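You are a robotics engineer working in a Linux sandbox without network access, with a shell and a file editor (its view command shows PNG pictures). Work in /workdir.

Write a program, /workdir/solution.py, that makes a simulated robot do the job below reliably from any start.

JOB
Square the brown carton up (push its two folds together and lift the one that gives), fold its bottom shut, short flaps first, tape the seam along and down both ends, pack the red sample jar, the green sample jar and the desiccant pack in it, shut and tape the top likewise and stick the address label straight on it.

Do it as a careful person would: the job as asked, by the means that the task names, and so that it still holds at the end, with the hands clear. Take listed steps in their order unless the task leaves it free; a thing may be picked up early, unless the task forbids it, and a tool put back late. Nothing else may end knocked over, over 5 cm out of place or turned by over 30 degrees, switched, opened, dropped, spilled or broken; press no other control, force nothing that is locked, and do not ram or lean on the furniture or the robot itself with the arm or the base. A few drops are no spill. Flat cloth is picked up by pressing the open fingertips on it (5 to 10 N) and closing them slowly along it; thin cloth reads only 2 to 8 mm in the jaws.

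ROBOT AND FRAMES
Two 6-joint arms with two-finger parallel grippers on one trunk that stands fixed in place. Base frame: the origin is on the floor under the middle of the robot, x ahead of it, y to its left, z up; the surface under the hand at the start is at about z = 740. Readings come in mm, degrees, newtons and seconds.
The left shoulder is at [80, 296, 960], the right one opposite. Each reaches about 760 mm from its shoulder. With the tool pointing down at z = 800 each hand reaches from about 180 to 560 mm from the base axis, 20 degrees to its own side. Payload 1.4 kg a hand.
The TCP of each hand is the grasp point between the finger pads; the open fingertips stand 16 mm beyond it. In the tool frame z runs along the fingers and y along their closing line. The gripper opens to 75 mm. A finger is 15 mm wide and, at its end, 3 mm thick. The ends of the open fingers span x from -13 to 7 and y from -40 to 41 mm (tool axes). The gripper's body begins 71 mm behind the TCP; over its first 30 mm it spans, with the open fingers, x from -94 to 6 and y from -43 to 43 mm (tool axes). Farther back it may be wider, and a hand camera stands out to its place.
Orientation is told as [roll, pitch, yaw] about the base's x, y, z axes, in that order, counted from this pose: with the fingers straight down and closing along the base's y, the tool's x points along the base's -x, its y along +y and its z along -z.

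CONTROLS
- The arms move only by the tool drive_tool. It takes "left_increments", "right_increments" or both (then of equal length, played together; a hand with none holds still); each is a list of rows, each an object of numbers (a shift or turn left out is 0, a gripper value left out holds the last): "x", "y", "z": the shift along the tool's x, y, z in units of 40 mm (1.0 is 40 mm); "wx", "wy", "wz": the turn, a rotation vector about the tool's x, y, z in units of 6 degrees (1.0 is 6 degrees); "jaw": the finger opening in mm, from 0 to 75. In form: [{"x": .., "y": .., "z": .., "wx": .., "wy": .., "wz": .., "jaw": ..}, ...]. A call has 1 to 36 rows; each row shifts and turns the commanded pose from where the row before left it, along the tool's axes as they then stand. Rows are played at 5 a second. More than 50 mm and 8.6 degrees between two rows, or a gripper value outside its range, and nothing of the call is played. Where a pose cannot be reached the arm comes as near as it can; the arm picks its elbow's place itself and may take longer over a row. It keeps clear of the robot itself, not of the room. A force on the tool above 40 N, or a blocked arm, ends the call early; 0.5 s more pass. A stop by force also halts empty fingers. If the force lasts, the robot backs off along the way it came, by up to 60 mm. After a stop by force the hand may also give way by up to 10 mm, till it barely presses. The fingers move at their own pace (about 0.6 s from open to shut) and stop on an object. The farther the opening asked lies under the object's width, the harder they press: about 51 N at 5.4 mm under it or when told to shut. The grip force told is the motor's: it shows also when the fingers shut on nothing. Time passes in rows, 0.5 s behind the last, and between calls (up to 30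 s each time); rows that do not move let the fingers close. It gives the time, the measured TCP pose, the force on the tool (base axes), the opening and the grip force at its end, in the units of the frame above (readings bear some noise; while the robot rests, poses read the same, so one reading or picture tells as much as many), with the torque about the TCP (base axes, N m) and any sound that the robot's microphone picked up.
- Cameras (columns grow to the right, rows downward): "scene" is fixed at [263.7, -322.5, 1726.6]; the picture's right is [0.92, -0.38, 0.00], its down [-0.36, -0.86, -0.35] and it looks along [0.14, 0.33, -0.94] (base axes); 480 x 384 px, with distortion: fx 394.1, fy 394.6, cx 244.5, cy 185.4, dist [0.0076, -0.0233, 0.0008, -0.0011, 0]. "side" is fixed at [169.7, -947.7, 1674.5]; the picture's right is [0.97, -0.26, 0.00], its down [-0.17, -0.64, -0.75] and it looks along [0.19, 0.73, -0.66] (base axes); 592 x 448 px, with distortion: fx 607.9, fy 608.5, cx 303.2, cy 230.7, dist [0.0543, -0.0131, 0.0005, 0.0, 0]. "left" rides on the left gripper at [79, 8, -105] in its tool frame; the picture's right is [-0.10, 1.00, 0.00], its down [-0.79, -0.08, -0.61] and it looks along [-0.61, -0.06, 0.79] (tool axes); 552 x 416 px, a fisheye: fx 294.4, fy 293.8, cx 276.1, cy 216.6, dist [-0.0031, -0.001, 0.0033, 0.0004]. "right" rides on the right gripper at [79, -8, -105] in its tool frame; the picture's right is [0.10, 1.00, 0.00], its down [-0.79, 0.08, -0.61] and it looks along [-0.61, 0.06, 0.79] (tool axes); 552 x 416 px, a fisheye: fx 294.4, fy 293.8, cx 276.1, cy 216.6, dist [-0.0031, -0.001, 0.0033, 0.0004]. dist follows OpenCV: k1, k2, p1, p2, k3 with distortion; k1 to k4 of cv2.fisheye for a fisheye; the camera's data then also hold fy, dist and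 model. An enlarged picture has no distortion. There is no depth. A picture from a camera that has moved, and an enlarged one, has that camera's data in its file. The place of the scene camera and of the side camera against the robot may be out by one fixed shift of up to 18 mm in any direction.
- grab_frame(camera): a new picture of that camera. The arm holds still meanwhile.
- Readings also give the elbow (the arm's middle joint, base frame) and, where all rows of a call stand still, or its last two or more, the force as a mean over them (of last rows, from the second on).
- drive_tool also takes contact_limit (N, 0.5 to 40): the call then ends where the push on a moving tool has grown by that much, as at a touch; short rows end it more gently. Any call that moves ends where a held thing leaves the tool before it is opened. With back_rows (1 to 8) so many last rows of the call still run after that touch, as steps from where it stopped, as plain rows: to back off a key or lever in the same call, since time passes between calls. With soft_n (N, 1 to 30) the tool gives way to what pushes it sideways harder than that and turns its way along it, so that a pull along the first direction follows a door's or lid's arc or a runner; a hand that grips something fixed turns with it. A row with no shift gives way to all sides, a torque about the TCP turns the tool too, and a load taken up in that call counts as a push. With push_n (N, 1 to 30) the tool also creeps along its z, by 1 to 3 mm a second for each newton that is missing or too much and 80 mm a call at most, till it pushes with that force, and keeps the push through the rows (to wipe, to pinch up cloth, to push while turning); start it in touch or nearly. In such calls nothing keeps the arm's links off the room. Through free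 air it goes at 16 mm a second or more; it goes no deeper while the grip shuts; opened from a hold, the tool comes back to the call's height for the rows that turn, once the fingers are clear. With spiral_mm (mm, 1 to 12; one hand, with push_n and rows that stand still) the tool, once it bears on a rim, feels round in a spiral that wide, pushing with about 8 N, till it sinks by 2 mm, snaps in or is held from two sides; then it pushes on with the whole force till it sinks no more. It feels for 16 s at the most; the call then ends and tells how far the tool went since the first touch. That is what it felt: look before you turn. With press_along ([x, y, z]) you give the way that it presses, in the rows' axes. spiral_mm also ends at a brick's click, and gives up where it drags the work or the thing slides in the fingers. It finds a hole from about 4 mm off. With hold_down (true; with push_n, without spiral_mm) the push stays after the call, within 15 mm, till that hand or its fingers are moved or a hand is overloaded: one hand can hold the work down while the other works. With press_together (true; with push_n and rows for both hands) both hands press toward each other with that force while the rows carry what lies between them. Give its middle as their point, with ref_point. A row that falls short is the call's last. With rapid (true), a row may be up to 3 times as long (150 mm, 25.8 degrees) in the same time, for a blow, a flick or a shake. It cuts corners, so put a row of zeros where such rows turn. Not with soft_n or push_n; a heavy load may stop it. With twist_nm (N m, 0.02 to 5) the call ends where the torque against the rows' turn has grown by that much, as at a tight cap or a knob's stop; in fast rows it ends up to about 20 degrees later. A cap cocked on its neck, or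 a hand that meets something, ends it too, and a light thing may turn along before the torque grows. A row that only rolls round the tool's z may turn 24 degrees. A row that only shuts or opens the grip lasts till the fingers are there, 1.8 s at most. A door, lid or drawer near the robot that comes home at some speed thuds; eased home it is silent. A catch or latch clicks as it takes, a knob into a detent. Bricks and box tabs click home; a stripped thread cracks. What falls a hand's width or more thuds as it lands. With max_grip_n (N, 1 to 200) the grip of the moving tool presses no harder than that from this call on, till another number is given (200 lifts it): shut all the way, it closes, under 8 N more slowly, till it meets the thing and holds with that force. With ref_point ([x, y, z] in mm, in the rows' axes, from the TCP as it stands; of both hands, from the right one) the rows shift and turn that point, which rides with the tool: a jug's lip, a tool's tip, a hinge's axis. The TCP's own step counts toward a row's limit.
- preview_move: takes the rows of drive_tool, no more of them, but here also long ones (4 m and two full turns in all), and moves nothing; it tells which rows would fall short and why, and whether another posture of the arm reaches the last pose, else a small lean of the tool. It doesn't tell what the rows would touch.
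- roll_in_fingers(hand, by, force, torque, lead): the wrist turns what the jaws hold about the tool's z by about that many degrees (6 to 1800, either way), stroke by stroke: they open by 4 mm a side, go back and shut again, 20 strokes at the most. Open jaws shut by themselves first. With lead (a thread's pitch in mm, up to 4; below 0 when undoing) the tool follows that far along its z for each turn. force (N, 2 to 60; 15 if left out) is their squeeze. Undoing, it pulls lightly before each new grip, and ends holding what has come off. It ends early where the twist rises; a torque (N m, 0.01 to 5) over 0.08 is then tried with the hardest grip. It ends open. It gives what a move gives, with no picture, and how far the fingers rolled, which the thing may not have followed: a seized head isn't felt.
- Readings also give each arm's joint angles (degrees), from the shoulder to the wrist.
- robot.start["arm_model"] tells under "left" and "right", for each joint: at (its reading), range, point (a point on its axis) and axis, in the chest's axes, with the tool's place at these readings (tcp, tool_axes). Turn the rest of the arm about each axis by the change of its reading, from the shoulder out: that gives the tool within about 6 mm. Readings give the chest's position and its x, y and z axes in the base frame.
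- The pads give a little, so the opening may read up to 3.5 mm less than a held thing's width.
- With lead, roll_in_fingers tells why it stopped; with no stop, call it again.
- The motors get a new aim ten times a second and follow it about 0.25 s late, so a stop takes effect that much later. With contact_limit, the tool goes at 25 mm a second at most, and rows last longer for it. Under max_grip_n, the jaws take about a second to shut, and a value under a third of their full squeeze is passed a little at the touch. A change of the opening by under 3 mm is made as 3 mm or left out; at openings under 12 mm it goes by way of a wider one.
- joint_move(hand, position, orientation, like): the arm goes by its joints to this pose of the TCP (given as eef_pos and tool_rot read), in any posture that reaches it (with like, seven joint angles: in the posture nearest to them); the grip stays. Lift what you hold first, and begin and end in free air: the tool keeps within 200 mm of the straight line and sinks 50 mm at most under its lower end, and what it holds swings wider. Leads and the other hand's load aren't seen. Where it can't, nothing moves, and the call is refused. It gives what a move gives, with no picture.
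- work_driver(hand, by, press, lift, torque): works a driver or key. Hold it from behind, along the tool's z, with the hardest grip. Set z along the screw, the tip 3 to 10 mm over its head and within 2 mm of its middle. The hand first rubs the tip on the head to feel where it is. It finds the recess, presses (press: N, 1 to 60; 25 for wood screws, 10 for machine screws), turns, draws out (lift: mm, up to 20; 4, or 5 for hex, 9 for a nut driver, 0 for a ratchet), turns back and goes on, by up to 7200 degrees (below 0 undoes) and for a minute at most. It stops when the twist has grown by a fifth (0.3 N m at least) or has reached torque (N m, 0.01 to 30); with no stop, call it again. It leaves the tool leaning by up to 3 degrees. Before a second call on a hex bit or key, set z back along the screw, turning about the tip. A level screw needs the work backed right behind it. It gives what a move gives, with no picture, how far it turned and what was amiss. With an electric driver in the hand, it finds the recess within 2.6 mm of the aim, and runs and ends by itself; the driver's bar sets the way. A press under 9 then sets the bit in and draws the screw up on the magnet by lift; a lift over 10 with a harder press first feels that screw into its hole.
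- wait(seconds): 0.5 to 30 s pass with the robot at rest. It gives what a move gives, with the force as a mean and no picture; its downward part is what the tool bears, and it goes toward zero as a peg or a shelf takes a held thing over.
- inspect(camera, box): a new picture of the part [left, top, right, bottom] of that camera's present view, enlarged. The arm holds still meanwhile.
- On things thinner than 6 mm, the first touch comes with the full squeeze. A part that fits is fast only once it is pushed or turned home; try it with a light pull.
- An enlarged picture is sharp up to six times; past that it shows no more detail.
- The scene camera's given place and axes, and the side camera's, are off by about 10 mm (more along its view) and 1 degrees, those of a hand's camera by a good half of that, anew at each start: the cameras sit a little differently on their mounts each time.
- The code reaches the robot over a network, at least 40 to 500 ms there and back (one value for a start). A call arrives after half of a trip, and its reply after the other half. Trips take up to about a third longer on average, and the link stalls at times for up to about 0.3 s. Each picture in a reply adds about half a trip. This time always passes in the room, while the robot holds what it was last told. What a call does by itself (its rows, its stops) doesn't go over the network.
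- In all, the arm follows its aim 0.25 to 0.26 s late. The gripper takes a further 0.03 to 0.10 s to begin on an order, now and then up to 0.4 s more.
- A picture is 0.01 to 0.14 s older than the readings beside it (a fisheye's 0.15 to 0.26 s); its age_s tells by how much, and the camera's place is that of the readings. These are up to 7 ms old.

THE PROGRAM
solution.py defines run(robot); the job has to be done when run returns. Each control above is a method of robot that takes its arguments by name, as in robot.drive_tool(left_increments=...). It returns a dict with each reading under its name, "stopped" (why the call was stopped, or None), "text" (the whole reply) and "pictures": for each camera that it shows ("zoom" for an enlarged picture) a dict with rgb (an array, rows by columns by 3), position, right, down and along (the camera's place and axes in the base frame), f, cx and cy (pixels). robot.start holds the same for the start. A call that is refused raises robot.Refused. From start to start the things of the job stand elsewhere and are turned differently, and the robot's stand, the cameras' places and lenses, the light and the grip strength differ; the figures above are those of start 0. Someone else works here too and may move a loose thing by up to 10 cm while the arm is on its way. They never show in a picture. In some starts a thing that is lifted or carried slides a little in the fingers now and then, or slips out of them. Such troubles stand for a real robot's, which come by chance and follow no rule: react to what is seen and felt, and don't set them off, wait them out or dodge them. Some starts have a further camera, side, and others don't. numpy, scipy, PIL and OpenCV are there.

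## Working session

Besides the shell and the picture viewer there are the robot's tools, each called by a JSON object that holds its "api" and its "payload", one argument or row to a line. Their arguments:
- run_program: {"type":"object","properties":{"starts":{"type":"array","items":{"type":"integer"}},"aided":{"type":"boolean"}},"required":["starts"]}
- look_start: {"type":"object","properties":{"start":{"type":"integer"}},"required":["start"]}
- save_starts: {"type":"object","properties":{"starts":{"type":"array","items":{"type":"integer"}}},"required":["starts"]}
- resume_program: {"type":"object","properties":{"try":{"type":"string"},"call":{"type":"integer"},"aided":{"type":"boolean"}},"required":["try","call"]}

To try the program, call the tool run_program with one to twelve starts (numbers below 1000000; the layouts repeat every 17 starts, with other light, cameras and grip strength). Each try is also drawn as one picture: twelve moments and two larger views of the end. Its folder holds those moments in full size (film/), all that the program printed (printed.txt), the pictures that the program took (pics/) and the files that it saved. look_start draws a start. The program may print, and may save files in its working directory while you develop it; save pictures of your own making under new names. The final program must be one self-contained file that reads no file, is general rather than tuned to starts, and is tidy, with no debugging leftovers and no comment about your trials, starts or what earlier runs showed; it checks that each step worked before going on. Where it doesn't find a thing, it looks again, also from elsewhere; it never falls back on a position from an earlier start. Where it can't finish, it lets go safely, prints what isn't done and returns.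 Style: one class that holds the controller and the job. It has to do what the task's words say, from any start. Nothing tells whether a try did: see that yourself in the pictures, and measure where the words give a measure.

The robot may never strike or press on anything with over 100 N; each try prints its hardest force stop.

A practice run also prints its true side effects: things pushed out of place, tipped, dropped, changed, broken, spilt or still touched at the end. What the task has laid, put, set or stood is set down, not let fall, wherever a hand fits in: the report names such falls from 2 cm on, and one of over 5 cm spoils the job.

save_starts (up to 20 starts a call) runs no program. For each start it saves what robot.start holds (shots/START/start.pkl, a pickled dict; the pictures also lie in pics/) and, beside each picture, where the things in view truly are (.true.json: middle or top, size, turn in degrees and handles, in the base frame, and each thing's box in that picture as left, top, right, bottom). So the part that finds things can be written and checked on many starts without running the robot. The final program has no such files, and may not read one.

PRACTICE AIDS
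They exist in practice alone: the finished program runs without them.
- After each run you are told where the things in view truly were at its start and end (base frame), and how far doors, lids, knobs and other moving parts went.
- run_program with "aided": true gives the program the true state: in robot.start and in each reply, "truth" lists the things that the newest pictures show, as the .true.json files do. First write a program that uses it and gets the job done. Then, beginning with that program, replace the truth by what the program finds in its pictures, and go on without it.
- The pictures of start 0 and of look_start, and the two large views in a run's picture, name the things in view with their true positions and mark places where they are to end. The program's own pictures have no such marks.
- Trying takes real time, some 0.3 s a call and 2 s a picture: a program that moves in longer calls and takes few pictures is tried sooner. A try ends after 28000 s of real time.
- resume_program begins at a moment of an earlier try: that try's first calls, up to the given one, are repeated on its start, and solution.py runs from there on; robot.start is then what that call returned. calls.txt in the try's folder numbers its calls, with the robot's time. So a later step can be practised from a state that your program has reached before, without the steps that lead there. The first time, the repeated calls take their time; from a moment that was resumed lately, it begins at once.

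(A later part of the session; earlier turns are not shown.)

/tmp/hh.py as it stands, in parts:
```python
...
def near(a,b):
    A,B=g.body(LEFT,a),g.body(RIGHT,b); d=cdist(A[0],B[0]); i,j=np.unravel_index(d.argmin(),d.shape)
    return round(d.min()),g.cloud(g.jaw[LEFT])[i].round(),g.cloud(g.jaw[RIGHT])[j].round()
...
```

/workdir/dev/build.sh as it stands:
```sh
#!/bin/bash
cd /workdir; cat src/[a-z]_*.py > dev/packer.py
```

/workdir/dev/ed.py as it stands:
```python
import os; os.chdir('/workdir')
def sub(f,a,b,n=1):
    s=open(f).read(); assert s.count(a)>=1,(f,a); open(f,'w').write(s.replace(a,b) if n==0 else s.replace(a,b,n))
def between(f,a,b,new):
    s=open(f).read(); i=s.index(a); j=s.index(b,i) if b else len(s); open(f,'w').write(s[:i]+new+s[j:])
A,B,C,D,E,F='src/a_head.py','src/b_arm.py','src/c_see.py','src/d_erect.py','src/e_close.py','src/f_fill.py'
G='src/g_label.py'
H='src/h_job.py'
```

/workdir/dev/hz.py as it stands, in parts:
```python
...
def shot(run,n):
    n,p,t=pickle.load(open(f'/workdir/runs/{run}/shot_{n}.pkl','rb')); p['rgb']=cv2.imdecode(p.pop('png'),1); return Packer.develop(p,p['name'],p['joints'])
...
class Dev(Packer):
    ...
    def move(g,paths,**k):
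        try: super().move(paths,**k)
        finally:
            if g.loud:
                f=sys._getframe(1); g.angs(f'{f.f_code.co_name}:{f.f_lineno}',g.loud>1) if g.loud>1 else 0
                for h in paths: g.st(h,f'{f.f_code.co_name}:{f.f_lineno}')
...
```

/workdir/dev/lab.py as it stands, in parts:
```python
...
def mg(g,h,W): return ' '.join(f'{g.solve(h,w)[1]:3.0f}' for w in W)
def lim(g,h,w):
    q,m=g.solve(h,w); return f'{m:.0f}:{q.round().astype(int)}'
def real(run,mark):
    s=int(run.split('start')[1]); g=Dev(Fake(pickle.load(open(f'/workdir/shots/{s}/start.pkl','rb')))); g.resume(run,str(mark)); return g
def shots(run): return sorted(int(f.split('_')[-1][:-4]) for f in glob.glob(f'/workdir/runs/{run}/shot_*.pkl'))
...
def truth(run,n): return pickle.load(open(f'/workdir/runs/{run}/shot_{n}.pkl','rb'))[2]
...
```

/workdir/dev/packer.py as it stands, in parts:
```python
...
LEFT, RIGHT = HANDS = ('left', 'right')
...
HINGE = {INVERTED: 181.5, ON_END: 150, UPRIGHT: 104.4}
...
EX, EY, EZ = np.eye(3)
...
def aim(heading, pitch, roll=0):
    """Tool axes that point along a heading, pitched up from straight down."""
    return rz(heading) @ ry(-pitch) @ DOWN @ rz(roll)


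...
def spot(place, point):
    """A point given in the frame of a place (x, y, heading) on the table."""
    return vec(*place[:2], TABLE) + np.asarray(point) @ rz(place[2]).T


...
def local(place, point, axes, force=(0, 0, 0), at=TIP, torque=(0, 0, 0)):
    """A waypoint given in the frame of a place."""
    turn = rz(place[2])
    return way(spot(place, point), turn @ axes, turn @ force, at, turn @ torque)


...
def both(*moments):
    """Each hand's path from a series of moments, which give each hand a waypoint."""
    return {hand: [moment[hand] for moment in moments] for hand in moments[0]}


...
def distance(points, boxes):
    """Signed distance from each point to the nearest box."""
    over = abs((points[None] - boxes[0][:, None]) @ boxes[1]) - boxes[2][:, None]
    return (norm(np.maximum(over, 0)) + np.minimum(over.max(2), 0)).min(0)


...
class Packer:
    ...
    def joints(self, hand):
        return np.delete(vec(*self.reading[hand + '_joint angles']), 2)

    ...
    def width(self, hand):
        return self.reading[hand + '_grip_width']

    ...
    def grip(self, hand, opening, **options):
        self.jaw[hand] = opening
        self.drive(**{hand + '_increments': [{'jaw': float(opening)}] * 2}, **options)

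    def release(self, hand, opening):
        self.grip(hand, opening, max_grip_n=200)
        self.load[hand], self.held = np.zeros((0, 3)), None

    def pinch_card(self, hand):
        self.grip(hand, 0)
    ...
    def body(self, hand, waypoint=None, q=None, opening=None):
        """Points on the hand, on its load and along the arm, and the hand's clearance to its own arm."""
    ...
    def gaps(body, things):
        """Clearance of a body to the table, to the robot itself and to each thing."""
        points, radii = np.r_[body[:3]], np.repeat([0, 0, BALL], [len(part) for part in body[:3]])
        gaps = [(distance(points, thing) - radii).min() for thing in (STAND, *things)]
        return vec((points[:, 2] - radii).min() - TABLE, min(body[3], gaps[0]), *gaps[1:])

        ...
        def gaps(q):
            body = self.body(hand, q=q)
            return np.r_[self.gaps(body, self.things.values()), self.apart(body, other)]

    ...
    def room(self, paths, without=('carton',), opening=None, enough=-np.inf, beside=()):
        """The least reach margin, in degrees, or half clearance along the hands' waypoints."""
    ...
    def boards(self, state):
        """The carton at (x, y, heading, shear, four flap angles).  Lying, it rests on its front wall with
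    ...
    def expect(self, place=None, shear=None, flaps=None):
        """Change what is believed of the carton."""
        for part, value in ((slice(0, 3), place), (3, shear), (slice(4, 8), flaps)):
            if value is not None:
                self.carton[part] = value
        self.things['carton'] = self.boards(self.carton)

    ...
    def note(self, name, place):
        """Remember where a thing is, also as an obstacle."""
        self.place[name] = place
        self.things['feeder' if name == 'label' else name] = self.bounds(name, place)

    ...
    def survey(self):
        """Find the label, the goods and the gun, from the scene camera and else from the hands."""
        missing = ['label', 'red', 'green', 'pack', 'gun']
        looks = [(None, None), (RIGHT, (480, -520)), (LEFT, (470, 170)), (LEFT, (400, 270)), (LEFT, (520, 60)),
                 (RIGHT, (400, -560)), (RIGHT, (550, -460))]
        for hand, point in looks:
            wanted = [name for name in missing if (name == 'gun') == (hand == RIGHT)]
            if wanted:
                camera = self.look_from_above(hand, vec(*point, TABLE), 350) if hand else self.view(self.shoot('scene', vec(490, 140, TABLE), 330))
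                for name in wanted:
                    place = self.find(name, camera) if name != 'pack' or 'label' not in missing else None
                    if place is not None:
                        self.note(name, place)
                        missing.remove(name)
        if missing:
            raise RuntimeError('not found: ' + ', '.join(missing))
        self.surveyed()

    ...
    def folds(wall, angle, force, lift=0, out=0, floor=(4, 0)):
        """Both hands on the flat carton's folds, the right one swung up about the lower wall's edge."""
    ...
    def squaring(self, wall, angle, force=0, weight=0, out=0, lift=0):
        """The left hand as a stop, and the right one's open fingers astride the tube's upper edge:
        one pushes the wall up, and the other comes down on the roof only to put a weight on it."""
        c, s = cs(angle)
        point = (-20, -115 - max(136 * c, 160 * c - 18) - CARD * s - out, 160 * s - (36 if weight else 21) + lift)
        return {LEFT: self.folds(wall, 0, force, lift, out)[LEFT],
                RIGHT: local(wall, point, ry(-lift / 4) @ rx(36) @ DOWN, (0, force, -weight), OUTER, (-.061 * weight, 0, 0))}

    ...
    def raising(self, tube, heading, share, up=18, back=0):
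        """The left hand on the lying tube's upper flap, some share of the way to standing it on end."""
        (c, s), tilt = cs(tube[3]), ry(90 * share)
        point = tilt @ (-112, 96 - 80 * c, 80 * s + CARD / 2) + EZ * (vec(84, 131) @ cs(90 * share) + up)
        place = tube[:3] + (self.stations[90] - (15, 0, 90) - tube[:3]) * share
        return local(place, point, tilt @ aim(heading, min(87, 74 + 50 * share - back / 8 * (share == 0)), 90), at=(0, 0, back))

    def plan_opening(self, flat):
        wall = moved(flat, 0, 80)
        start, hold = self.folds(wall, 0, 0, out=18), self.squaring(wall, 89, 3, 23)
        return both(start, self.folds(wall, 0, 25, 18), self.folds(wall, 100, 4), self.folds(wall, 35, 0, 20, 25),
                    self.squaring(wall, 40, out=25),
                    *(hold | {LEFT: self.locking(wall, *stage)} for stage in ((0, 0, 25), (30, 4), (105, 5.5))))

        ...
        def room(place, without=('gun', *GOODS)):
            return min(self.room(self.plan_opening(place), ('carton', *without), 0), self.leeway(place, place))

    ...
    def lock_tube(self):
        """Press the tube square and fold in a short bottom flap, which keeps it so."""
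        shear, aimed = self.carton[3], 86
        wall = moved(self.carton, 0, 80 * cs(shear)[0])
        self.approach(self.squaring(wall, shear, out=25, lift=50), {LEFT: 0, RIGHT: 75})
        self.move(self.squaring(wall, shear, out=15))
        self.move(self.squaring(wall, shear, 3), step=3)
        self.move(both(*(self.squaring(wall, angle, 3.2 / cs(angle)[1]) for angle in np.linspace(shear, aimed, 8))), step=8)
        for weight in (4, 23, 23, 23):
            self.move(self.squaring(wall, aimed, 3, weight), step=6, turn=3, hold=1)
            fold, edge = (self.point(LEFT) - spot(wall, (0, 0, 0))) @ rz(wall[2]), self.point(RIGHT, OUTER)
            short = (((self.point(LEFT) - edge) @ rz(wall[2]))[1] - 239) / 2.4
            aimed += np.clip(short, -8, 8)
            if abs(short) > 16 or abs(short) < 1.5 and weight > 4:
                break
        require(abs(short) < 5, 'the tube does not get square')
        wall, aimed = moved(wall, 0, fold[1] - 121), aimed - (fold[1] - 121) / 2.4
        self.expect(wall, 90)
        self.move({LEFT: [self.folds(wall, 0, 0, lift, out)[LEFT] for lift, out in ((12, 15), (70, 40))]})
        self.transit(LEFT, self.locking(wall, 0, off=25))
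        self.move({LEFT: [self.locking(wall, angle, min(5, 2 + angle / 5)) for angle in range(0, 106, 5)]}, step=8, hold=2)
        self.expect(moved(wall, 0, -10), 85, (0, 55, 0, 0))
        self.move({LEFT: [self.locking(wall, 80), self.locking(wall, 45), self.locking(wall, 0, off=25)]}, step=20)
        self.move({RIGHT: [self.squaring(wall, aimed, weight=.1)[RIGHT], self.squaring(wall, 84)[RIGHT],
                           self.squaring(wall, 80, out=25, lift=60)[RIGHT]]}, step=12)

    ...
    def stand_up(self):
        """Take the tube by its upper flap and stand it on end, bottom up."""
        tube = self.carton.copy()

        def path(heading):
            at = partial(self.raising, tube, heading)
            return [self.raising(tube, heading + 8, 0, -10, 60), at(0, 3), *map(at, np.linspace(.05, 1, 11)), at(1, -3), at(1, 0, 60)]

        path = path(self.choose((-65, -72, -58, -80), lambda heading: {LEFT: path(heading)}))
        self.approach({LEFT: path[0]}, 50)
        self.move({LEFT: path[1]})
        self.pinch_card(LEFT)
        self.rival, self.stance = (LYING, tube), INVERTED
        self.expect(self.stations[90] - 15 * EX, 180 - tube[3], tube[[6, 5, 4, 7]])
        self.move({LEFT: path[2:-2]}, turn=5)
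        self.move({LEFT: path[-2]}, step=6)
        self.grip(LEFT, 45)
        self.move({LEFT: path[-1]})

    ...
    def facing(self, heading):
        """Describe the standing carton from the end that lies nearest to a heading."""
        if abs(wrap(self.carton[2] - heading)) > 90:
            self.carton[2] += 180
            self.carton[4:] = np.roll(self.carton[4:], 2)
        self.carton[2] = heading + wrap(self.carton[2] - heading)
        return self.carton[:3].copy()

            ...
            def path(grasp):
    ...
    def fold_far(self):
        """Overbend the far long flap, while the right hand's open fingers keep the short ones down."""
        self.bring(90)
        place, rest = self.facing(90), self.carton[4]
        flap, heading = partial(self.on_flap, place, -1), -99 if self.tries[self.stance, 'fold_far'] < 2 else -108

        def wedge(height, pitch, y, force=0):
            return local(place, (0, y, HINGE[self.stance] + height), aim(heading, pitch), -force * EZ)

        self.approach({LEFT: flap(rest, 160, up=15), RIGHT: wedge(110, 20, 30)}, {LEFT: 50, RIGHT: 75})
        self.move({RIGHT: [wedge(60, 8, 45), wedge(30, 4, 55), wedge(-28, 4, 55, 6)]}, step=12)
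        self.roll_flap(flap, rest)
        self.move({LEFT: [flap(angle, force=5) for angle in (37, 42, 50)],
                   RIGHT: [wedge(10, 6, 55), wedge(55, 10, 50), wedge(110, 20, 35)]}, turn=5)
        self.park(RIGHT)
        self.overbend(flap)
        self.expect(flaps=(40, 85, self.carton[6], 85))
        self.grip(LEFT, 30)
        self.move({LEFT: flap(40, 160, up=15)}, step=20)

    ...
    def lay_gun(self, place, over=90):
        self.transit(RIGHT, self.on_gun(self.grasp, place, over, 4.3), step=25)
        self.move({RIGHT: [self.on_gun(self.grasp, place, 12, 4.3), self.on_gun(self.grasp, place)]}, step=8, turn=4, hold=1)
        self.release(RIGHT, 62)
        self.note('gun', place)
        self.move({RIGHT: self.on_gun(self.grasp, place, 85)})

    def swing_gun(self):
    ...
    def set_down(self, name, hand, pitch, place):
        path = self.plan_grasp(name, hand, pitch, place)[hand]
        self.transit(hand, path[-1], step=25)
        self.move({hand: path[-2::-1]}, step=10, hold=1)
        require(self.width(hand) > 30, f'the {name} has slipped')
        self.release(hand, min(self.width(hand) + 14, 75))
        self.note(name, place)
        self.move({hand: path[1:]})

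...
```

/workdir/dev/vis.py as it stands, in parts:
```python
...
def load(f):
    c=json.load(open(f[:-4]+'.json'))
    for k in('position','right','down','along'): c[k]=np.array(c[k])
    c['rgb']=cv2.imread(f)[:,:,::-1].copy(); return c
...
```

```bash
cd /workdir; cat > /tmp/a.py <<'X'
import sys,os; sys.path.insert(0,"/workdir/dev")
from lab import *
g=real('092_start2','trouble166'); print(g.carton,g.stations)
for dx in (0,8,-10):
  place=g.facing(90)+(dx,0,0)
  for heading in (-90,-99,-108,-80):
    def wedge(height, pitch, y, force=0): return local(place, (0, y, HINGE[g.stance] + height), aim(heading, pitch), -force * EZ)
    print(dx,heading,mg(g,RIGHT,[wedge(110,20,30),wedge(60,8,45),wedge(30,4,55),wedge(-28,4,55,6),wedge(10,6,55),wedge(55,10,50),wedge(110,20,35)]),'|',mg(g,RIGHT,[wedge(100,27,30),wedge(60,16,35),wedge(30,10,48),wedge(-28,4,55,6),wedge(10,8,52),wedge(55,15,40),wedge(100,27,30)]))
g=real('092_start12','trouble186'); print(g.carton,g.stations,g.place)
t=g.carton.copy()
for heading in (-58,-65,-72,-80):
    at=partial(g.raising,t,heading)
    P=[g.raising(t,heading+8,0,-10,60),at(0,3),*map(at,np.linspace(.05,1,11)),at(1,-3),at(1,0,60)]
    print(heading,mg(g,LEFT,P),'|',' '.join(f'{g.room({LEFT:[w]}):.0f}' for w in P))
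    if heading==-65: print(lim(g,LEFT,P[0]),lim(g,LEFT,P[1]),g.gaps(g.body(LEFT,P[0]),[]),g.gaps(g.body(LEFT,P[1]),[]))
X
python3 /tmp/a.py; grep -n "TROUBLE\|label seen\|STOP" -A3 runs/092_start15/log.txt | sed 's/array//g; s/  */ /g' | cut -c1-200 | head -24;  grep -n "TROUBLE" -A3 runs/092_start16/log.txt | sed 's/array//g; s/  */ /g' | cut -c1-200 | head
```

```text
[ 489.4 -150.6   91.1   94.3   -0.9  100.    -3.7   97.5] {90: array([ 483., -160.,   90.]), -35: array([ 490., -130.,  -35.]), -40: array([ 540., -150.,  -40.])}
0 -90   4  -1   3  17  11   6   5 |  20  12  12  17  14  13  20
0 -99   2  -1   3  17  11   5   3 |  17  11  11  17  13  11  17
0 -108  -1  -2   3  17  11   4   0 |  14   9  10  17  13  10  14
0 -80   6  -0   3  17  11   6   6 |  22  13  12  17  14  13  22
8 -90   3  -3   1  15  10   4   4 |  19  11  10  15  13  11  19
8 -99   0  -3   1  15  10   3   1 |  17  10  10  15  12  10  17
8 -108  -3  -4   1  15   9   2  -2 |  13   8   9  15  12   8  13
8 -80   4  -2   1  15  10   5   5 |  21  12  11  15  13  12  21
-10 -90   6   1   5  18  13   7   7 |  21  14  13  18  15  14  21
-10 -99   4   1   5  18  12   6   4 |  18  12  12  18  15  12  18
-10 -108   1   0   5  18  12   5   2 |  14  10  11  18  14  11  14
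-10 -80   7   2   5  18  13   8   8 |  22  14  14  18  16  15  22
[449.6 -95.2 -12.5  85.8   0.3  55.    1.1   1.7] {90: array([ 455., -230.,   90.]), -35: array([ 455., -130.,  -35.]), -40: array([ 540., -150.,  -40.])} {'label': array([566. ,  68.5, -18.4]), 'red': array([395. , 272.5,   0. ]), 'green': array([334., 180.,  30.]), 'pack': array([434., 180.,  60.]), 'gun': array([ 402. , -611.5,   23.6])}
-58  10  15  19  27  36  41  47  52  54  44  14 -13 -37 -29 -26 | 10 15 19 27 29 29 29 29 29 29 14 -13 -37 -29 -26
-65   7  10  15  25  35  41  47  47  46  44  32   7 -14  -6  -5 | 7 10 15 25 29 29 29 29 29 29 29 7 -14 -6 -5
7:[  30   -7  162  -37   54 -111] 10:[  33   14  155  -59   47 -108] [163.7  58. ] [141.9  58. ]
-72  -2   3   9  22  34  39  39  39  38  37  35  27   9  16  26 | -2 3 9 22 29 29 29 29 29 29 29 27 9 16 26
-80 -15  -8   0  17  27  28  29  30  30  30  29  29  28  28  23 | -15 -8 0 17 27 28 29 29 29 29 29 29 28 28 23
110:#308 TROUBLE a move fell short pack:1685 put_aside:1671 carry:1618 set_down:1625 release:405 grip:402 drive:348
111-#309 snap bbf=90 fbf=90 lbf=90 rbf=90 rw=88 [ 475.4 -115.2 144.1] z=792 tilt=90
112-#309 l tip=[328.2 2.3 772.8] e=[0. 0. 0.] er=[0. 0. 0.] F=[ 0.7 0.5 -0.2] w=61.4
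113-#309 r tip=[ 267.3 -236.3 1201.4] e=[0. 0. 0.] er=[0. 0. 0.] F=[1.1 1.2 0.3] w=62.5
--
181: label seen None
182:#528 TROUBLE the label is not in the fingers stick_label:1744 require:51
183-#529 snap bbf=90 btf=90 fbf=90 ftf=90 ltf=90 rbf=90 rtf=90 rw=90 [ 447.5 -139.8 145.1] z=792 tilt=90
184-#529 l tip=[ 420.7 -118.1 930.4] e=[0.9 1.1 7.5] er=[-0.3 0. 0.3] F=[-0.3 -0.7 1.9] w=0.0
185-#529 r tip=[ 268.9 -238.6 1202.8] e=[ 2.5 -1.1 -1.9] er=[-0.7 -0.3 0. ] F=[-0.7 -0.7 1.6] w=61.8
--
188: label seen [17. 4. 0.]
189- label [ 431.6 -176.3 -125.9] 863.0 20 [76.0, 114.0, 0.0]
190-#549 probe stick_label:1747 bbf=90 btf=90 fbf=90 ftf=90 lbf=90 ltf=90 rbf=90 rtf=90 rw=90 [ 447.5 -139.8 145.1] z=792 tilt=90
191-#549 l tip=[ 393.7 -152.8 872.4] e=[ 0.4 -0.8 6.6] er=[ 0. -0.4 -0.4] F=[0.6 1.1 1.1] w=0.1
--
194: label seen [ 1. -2. 0.]
195- label [ 426.6 -173.3 -125.9] 845.0 0 [76.0, 114.0, 0.0]
196-#565 probe press_label:1764 bbf=90 btf=90 fbf=90 ftf=90 lbf=90 ltf=90 rbf=90 rtf=90 rw=90 [ 447. -139.8 145.1] z=792 tilt=90?
197-#565 r tip=[ 384.6 -147.1 873.5] e=[-2.1 -1.9 -8.2] er=[-0.4 1.2 0. ] F=[-0.3 -1.2 -2.5] w=16.0
7:#63 TROUBLE stopped in row 22 (left hand): the arm was blocked (hand on something outside); the commanded pose is now the measured one open_flat:1199 drag:1136 move:390 play:364 drive:348
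8-#64 snap [ 454.3 -206.3 -90.9] z=746 tilt=0
9-#64 l tip=[ 457.3 -101.1 757.3] e=[0. 0. 0.] er=[0. 0. 0.] F=[ 0.5 -0.8 -0.1] w=0.0
10-#64 r tip=[ 449.9 -311.8 753. ] e=[0. 0. 0.] er=[0. 0. 0.] F=[ 0.1 -0.9 -0.3] w=0.0
```

```bash
cd /workdir; cat > /tmp/a.py <<'X'
import sys,os; sys.path.insert(0,"/workdir/dev")
from lab import *
g=real('092_start15','trouble308'); print(g.joints(LEFT),g.command[LEFT],g.offset[LEFT]); print(g.robot.start['arm_model']['left'] if 0 else '')
print([n for n in shots('092_start15') if 515<n<550])
ims=[hz.shot('092_start15',n)['rgb'][...,::-1] for n in (528,529)]+[hz.shot('092_start16',64)['rgb'][...,::-1]]
cv2.imwrite('/tmp/m.png',np.hstack([cv2.resize(i,(480,384)) for i in ims]))
X
python3 /tmp/a.py
```

```text
[ 49.7  21.5 139.2 -24.8  92.3   4.4] [ 49.7  21.5 139.2 -24.8  92.3   4.4] [-0.1 -0.9  0.2  1.5  0.3 -0.4]

[516, 517, 518, 520, 527, 536, 537, 538, 540, 547]Traceback (most recent call last):
  File "/tmp/a.py", line 5, in <module>
    ims=[hz.shot('092_start15',n)['rgb'][...,::-1] for n in (528,529)]+[hz.shot('092_start16',64)['rgb'][...,::-1]]
         ~~~~~~~^^^^^^^^^^^^^^^^^
  File "/workdir/dev/hz.py", line 10, in shot
    n,p,t=pickle.load(open(f'/workdir/runs/{run}/shot_{n}.pkl','rb')); p['rgb']=cv2.imdecode(p.pop('png'),1); return Packer.develop(p,p['name'],p['joints'])
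                      ~~~~^^^^^^^^^^^^^^^^^^^^^^^^^^^^^^^^^^^^^^^^^^
FileNotFoundError: [Errno 2] No such file or directory: '/workdir/runs/092_start15/shot_528.pkl'
```

```bash
cd /workdir; ls runs/092_start16/pics | awk -F_ '$1>=60 && $1<=66' | grep png; cat > /tmp/a.py <<'X'
import sys,os; sys.path.insert(0,"/workdir/dev")
from lab import *
ims=[hz.shot('092_start15',n)['rgb'][...,::-1] for n in (527,540)]+[cv2.imread(f) for f in glob.glob('/workdir/runs/092_start16/pics/064*.png')[:1]]
print(truth('092_start15',527).get('address label'),truth('092_start15',540).get('address label'))
cv2.imwrite('/tmp/m.png',np.hstack([cv2.resize(i,(480,384)) for i in ims]))
X
python3 /tmp/a.py | cut -c1-600; sed -n 305,309p runs/092_start15/calls.txt
```

```text
062_left.png
064_left.png
{'name': 'address label', 'centre': [538.0, 218.0, 815.0], 'size': [76.0, 114.0, 0.0], 'yaw': -91.0, 'tilt': 0, 'foot_top_z': [814.0, 816.0], 'n': 527} {'name': 'address label', 'centre': [538.0, 218.0, 815.0], 'size': [76.0, 114.0, 0.0], 'yaw': -91.0, 'tilt': 0, 'foot_top_z': [814.0, 816.0], 'n': 540}
305 643.9 s drive_tool
306 646.7 s drive_tool
307 649.1 s drive_tool
308 650.5 s drive_tool
309 650.6 s inspect
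```

View /tmp/m.png

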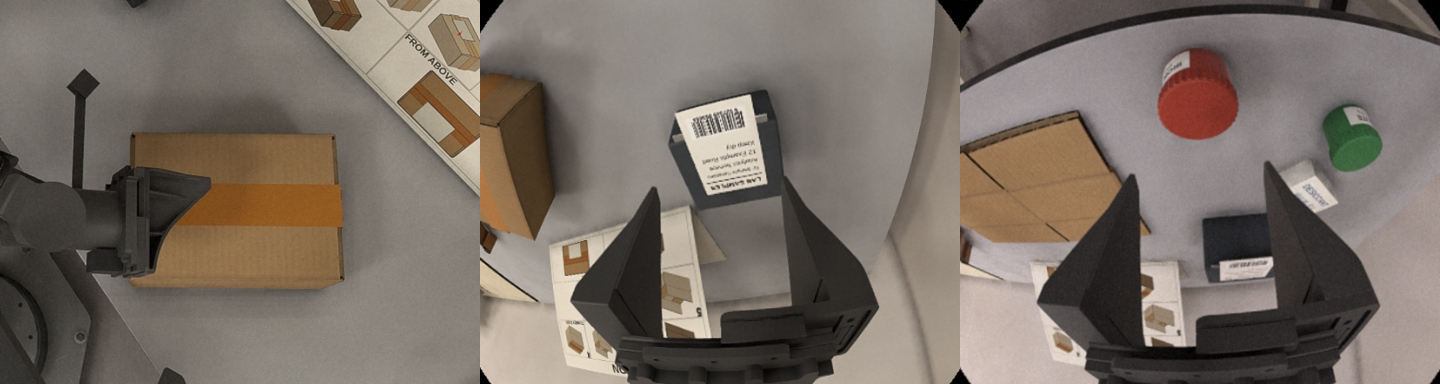

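```bash
cd /workdir; cat > /tmp/e.py <<'X'
import sys; sys.path.insert(0,'/workdir/dev')
from ed import *
sub(D,"self.folds(wall, 0, force, lift, out)[LEFT],","self.folds(wall, 0, force, lift, out / 2)[LEFT],")
sub(D,"self.squaring(wall, 40, out=25),","self.squaring(wall, 36, out=34),")
sub(D,"self.squaring(wall, shear, out=25, lift=50)","self.squaring(wall, shear, out=38, lift=50)")
sub(D,"self.squaring(wall, shear, out=15))","self.squaring(wall, shear, out=32), hold=1)")
sub(D,"self.move(self.squaring(wall, shear, 3), step=3)","self.move(both(self.squaring(wall, shear, out=15), self.squaring(wall, shear, 3)), step=4)")
sub(D,"""        place = tube[:3] + (self.stations[90] - (15, 0, 90) - tube[:3]) * share
""","""        place = tube[:3] + (self.stations[90] - (15, 0, 90) - tube[:3] * (1, 1, .5)) * share
""")
sub(D,"self.expect(self.stations[90] - 15 * EX, 180","self.expect(self.stations[90] + (-15, 0, tube[2] / 2), 180")
sub(D,"(-65, -72, -58, -80)","(-65, -72, -68, -58, -80)")
sub(E,"RIGHT: wedge(110, 20, 30)}","RIGHT: wedge(105, 26, 30)}")
sub(E,"[wedge(60, 8, 45), wedge(30, 4, 55), wedge(-28, 4, 55, 6)]","[wedge(60, 14, 38), wedge(30, 8, 50), wedge(-28, 4, 55, 6)]")
sub(E,"[wedge(10, 6, 55), wedge(55, 10, 50), wedge(110, 20, 35)]","[wedge(10, 7, 54), wedge(55, 14, 44), wedge(105, 26, 33)]")
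sub(B,"""        self.grip(hand, opening, max_grip_n=200)
        self.load[hand], self.held = np.zeros((0, 3)), None
""","""        self.load[hand], self.held = np.zeros((0, 3)), None
        self.grip(hand, opening, max_grip_n=200)
""")
sub(F,"""        self.release(hand, min(self.width(hand) + 14, 75))
        self.note(name, place)
""","""        self.note(name, place)
        self.release(hand, min(self.width(hand) + 14, 75))
""")
sub(E,"""        self.release(RIGHT, 62)
        self.note('gun', place)
""","""        self.note('gun', place)
        self.release(RIGHT, 62)
""")
X
python3 /tmp/e.py; bash dev/build.sh; cat > /tmp/a.py <<'X'
import sys,os; sys.path.insert(0,"/workdir/dev")
from lab import *
g=real('092_start2','trouble166'); place=g.facing(90)
g.carton[4:]=(0,90,0,90); B=g.boards(g.carton); near=tuple(b[[8]] for b in B)
print(near[0],spot(place,(0,0,0)))
def wedge(height, pitch, y, force=0): return local(place, (0, y, HINGE[g.stance] + height), aim(-99, pitch), -force * EZ)
for P in ([wedge(110,20,30),wedge(60,8,45),wedge(30,4,55),wedge(-28,4,55,6),wedge(10,6,55),wedge(55,10,50),wedge(110,20,35)],[wedge(105,26,30),wedge(60,14,38),wedge(30,8,50),wedge(-28,4,55,6),wedge(10,7,54),wedge(55,14,44),wedge(105,26,33)]):
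    print(mg(g,RIGHT,P),[round(distance(g.body(RIGHT,w,opening=75)[0],near).min()) for w in P])
g=real('092_start12','trouble186'); t=g.carton.copy()
for heading in (-58,-65,-68,-72):
    at=partial(g.raising,t,heading)
    P=[g.raising(t,heading+8,0,-10,60),at(0,3),*map(at,np.linspace(.05,1,11)),at(1,-3),at(1,0,60)]
    print(heading,mg(g,LEFT,P))
X
python3 /tmp/a.py
```

```text
[[ 407.8 -146.2  961.5]] [ 489.4 -150.6  740. ]
  2  -1   3  17  11   5   3 [48, 20, 7, 2, 4, 13, 44]
 14   8   8  17  12  10  15 [45, 23, 8, 2, 4, 16, 43]
-58  10  15  19  27  35  40  44  49  49  32  -5 -37 -67 -59 -62
-65   7  10  15  24  33  39  44  43  41  39  11 -19 -46 -38 -39
-68   4   7  12  23  33  39  40  39  38  36  18 -11 -37 -29 -29
-72  -2   3   9  21  33  36  35  35  34  32  27  -5 -24 -17 -15
```

```bash
cd /workdir; wc -l src/*.py; grep -n "tube\[" src/*.py; cat /tmp/a.py
```

```text
  277 src/a_head.py
  288 src/b_arm.py
  440 src/c_see.py
  216 src/d_erect.py
  340 src/e_close.py
  126 src/f_fill.py
   78 src/g_label.py
   90 src/h_job.py
    5 src/z_tail.py
 1860 total
src/d_erect.py:31:        (c, s), tilt = cs(tube[3]), ry(90 * share)
src/d_erect.py:33:        place = tube[:3] + (self.stations[90] - (15, 0, 90) - tube[:3] * (1, 1, .5)) * share
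src/d_erect.py:212:        self.expect(self.stations[90] + (-15, 0, tube[2] / 2), 180 - tube[3], tube[[6, 5, 4, 7]])
import sys,os; sys.path.insert(0,"/workdir/dev")
from lab import *
g=real('092_start2','trouble166'); place=g.facing(90)
g.carton[4:]=(0,90,0,90); B=g.boards(g.carton); near=tuple(b[[8]] for b in B)
print(near[0],spot(place,(0,0,0)))
def wedge(height, pitch, y, force=0): return local(place, (0, y, HINGE[g.stance] + height), aim(-99, pitch), -force * EZ)
for P in ([wedge(110,20,30),wedge(60,8,45),wedge(30,4,55),wedge(-28,4,55,6),wedge(10,6,55),wedge(55,10,50),wedge(110,20,35)],[wedge(105,26,30),wedge(60,14,38),wedge(30,8,50),wedge(-28,4,55,6),wedge(10,7,54),wedge(55,14,44),wedge(105,26,33)]):
    print(mg(g,RIGHT,P),[round(distance(g.body(RIGHT,w,opening=75)[0],near).min()) for w in P])
g=real('092_start12','trouble186'); t=g.carton.copy()
for heading in (-58,-65,-68,-72):
    at=partial(g.raising,t,heading)
    P=[g.raising(t,heading+8,0,-10,60),at(0,3),*map(at,np.linspace(.05,1,11)),at(1,-3),at(1,0,60)]
    print(heading,mg(g,LEFT,P))
```

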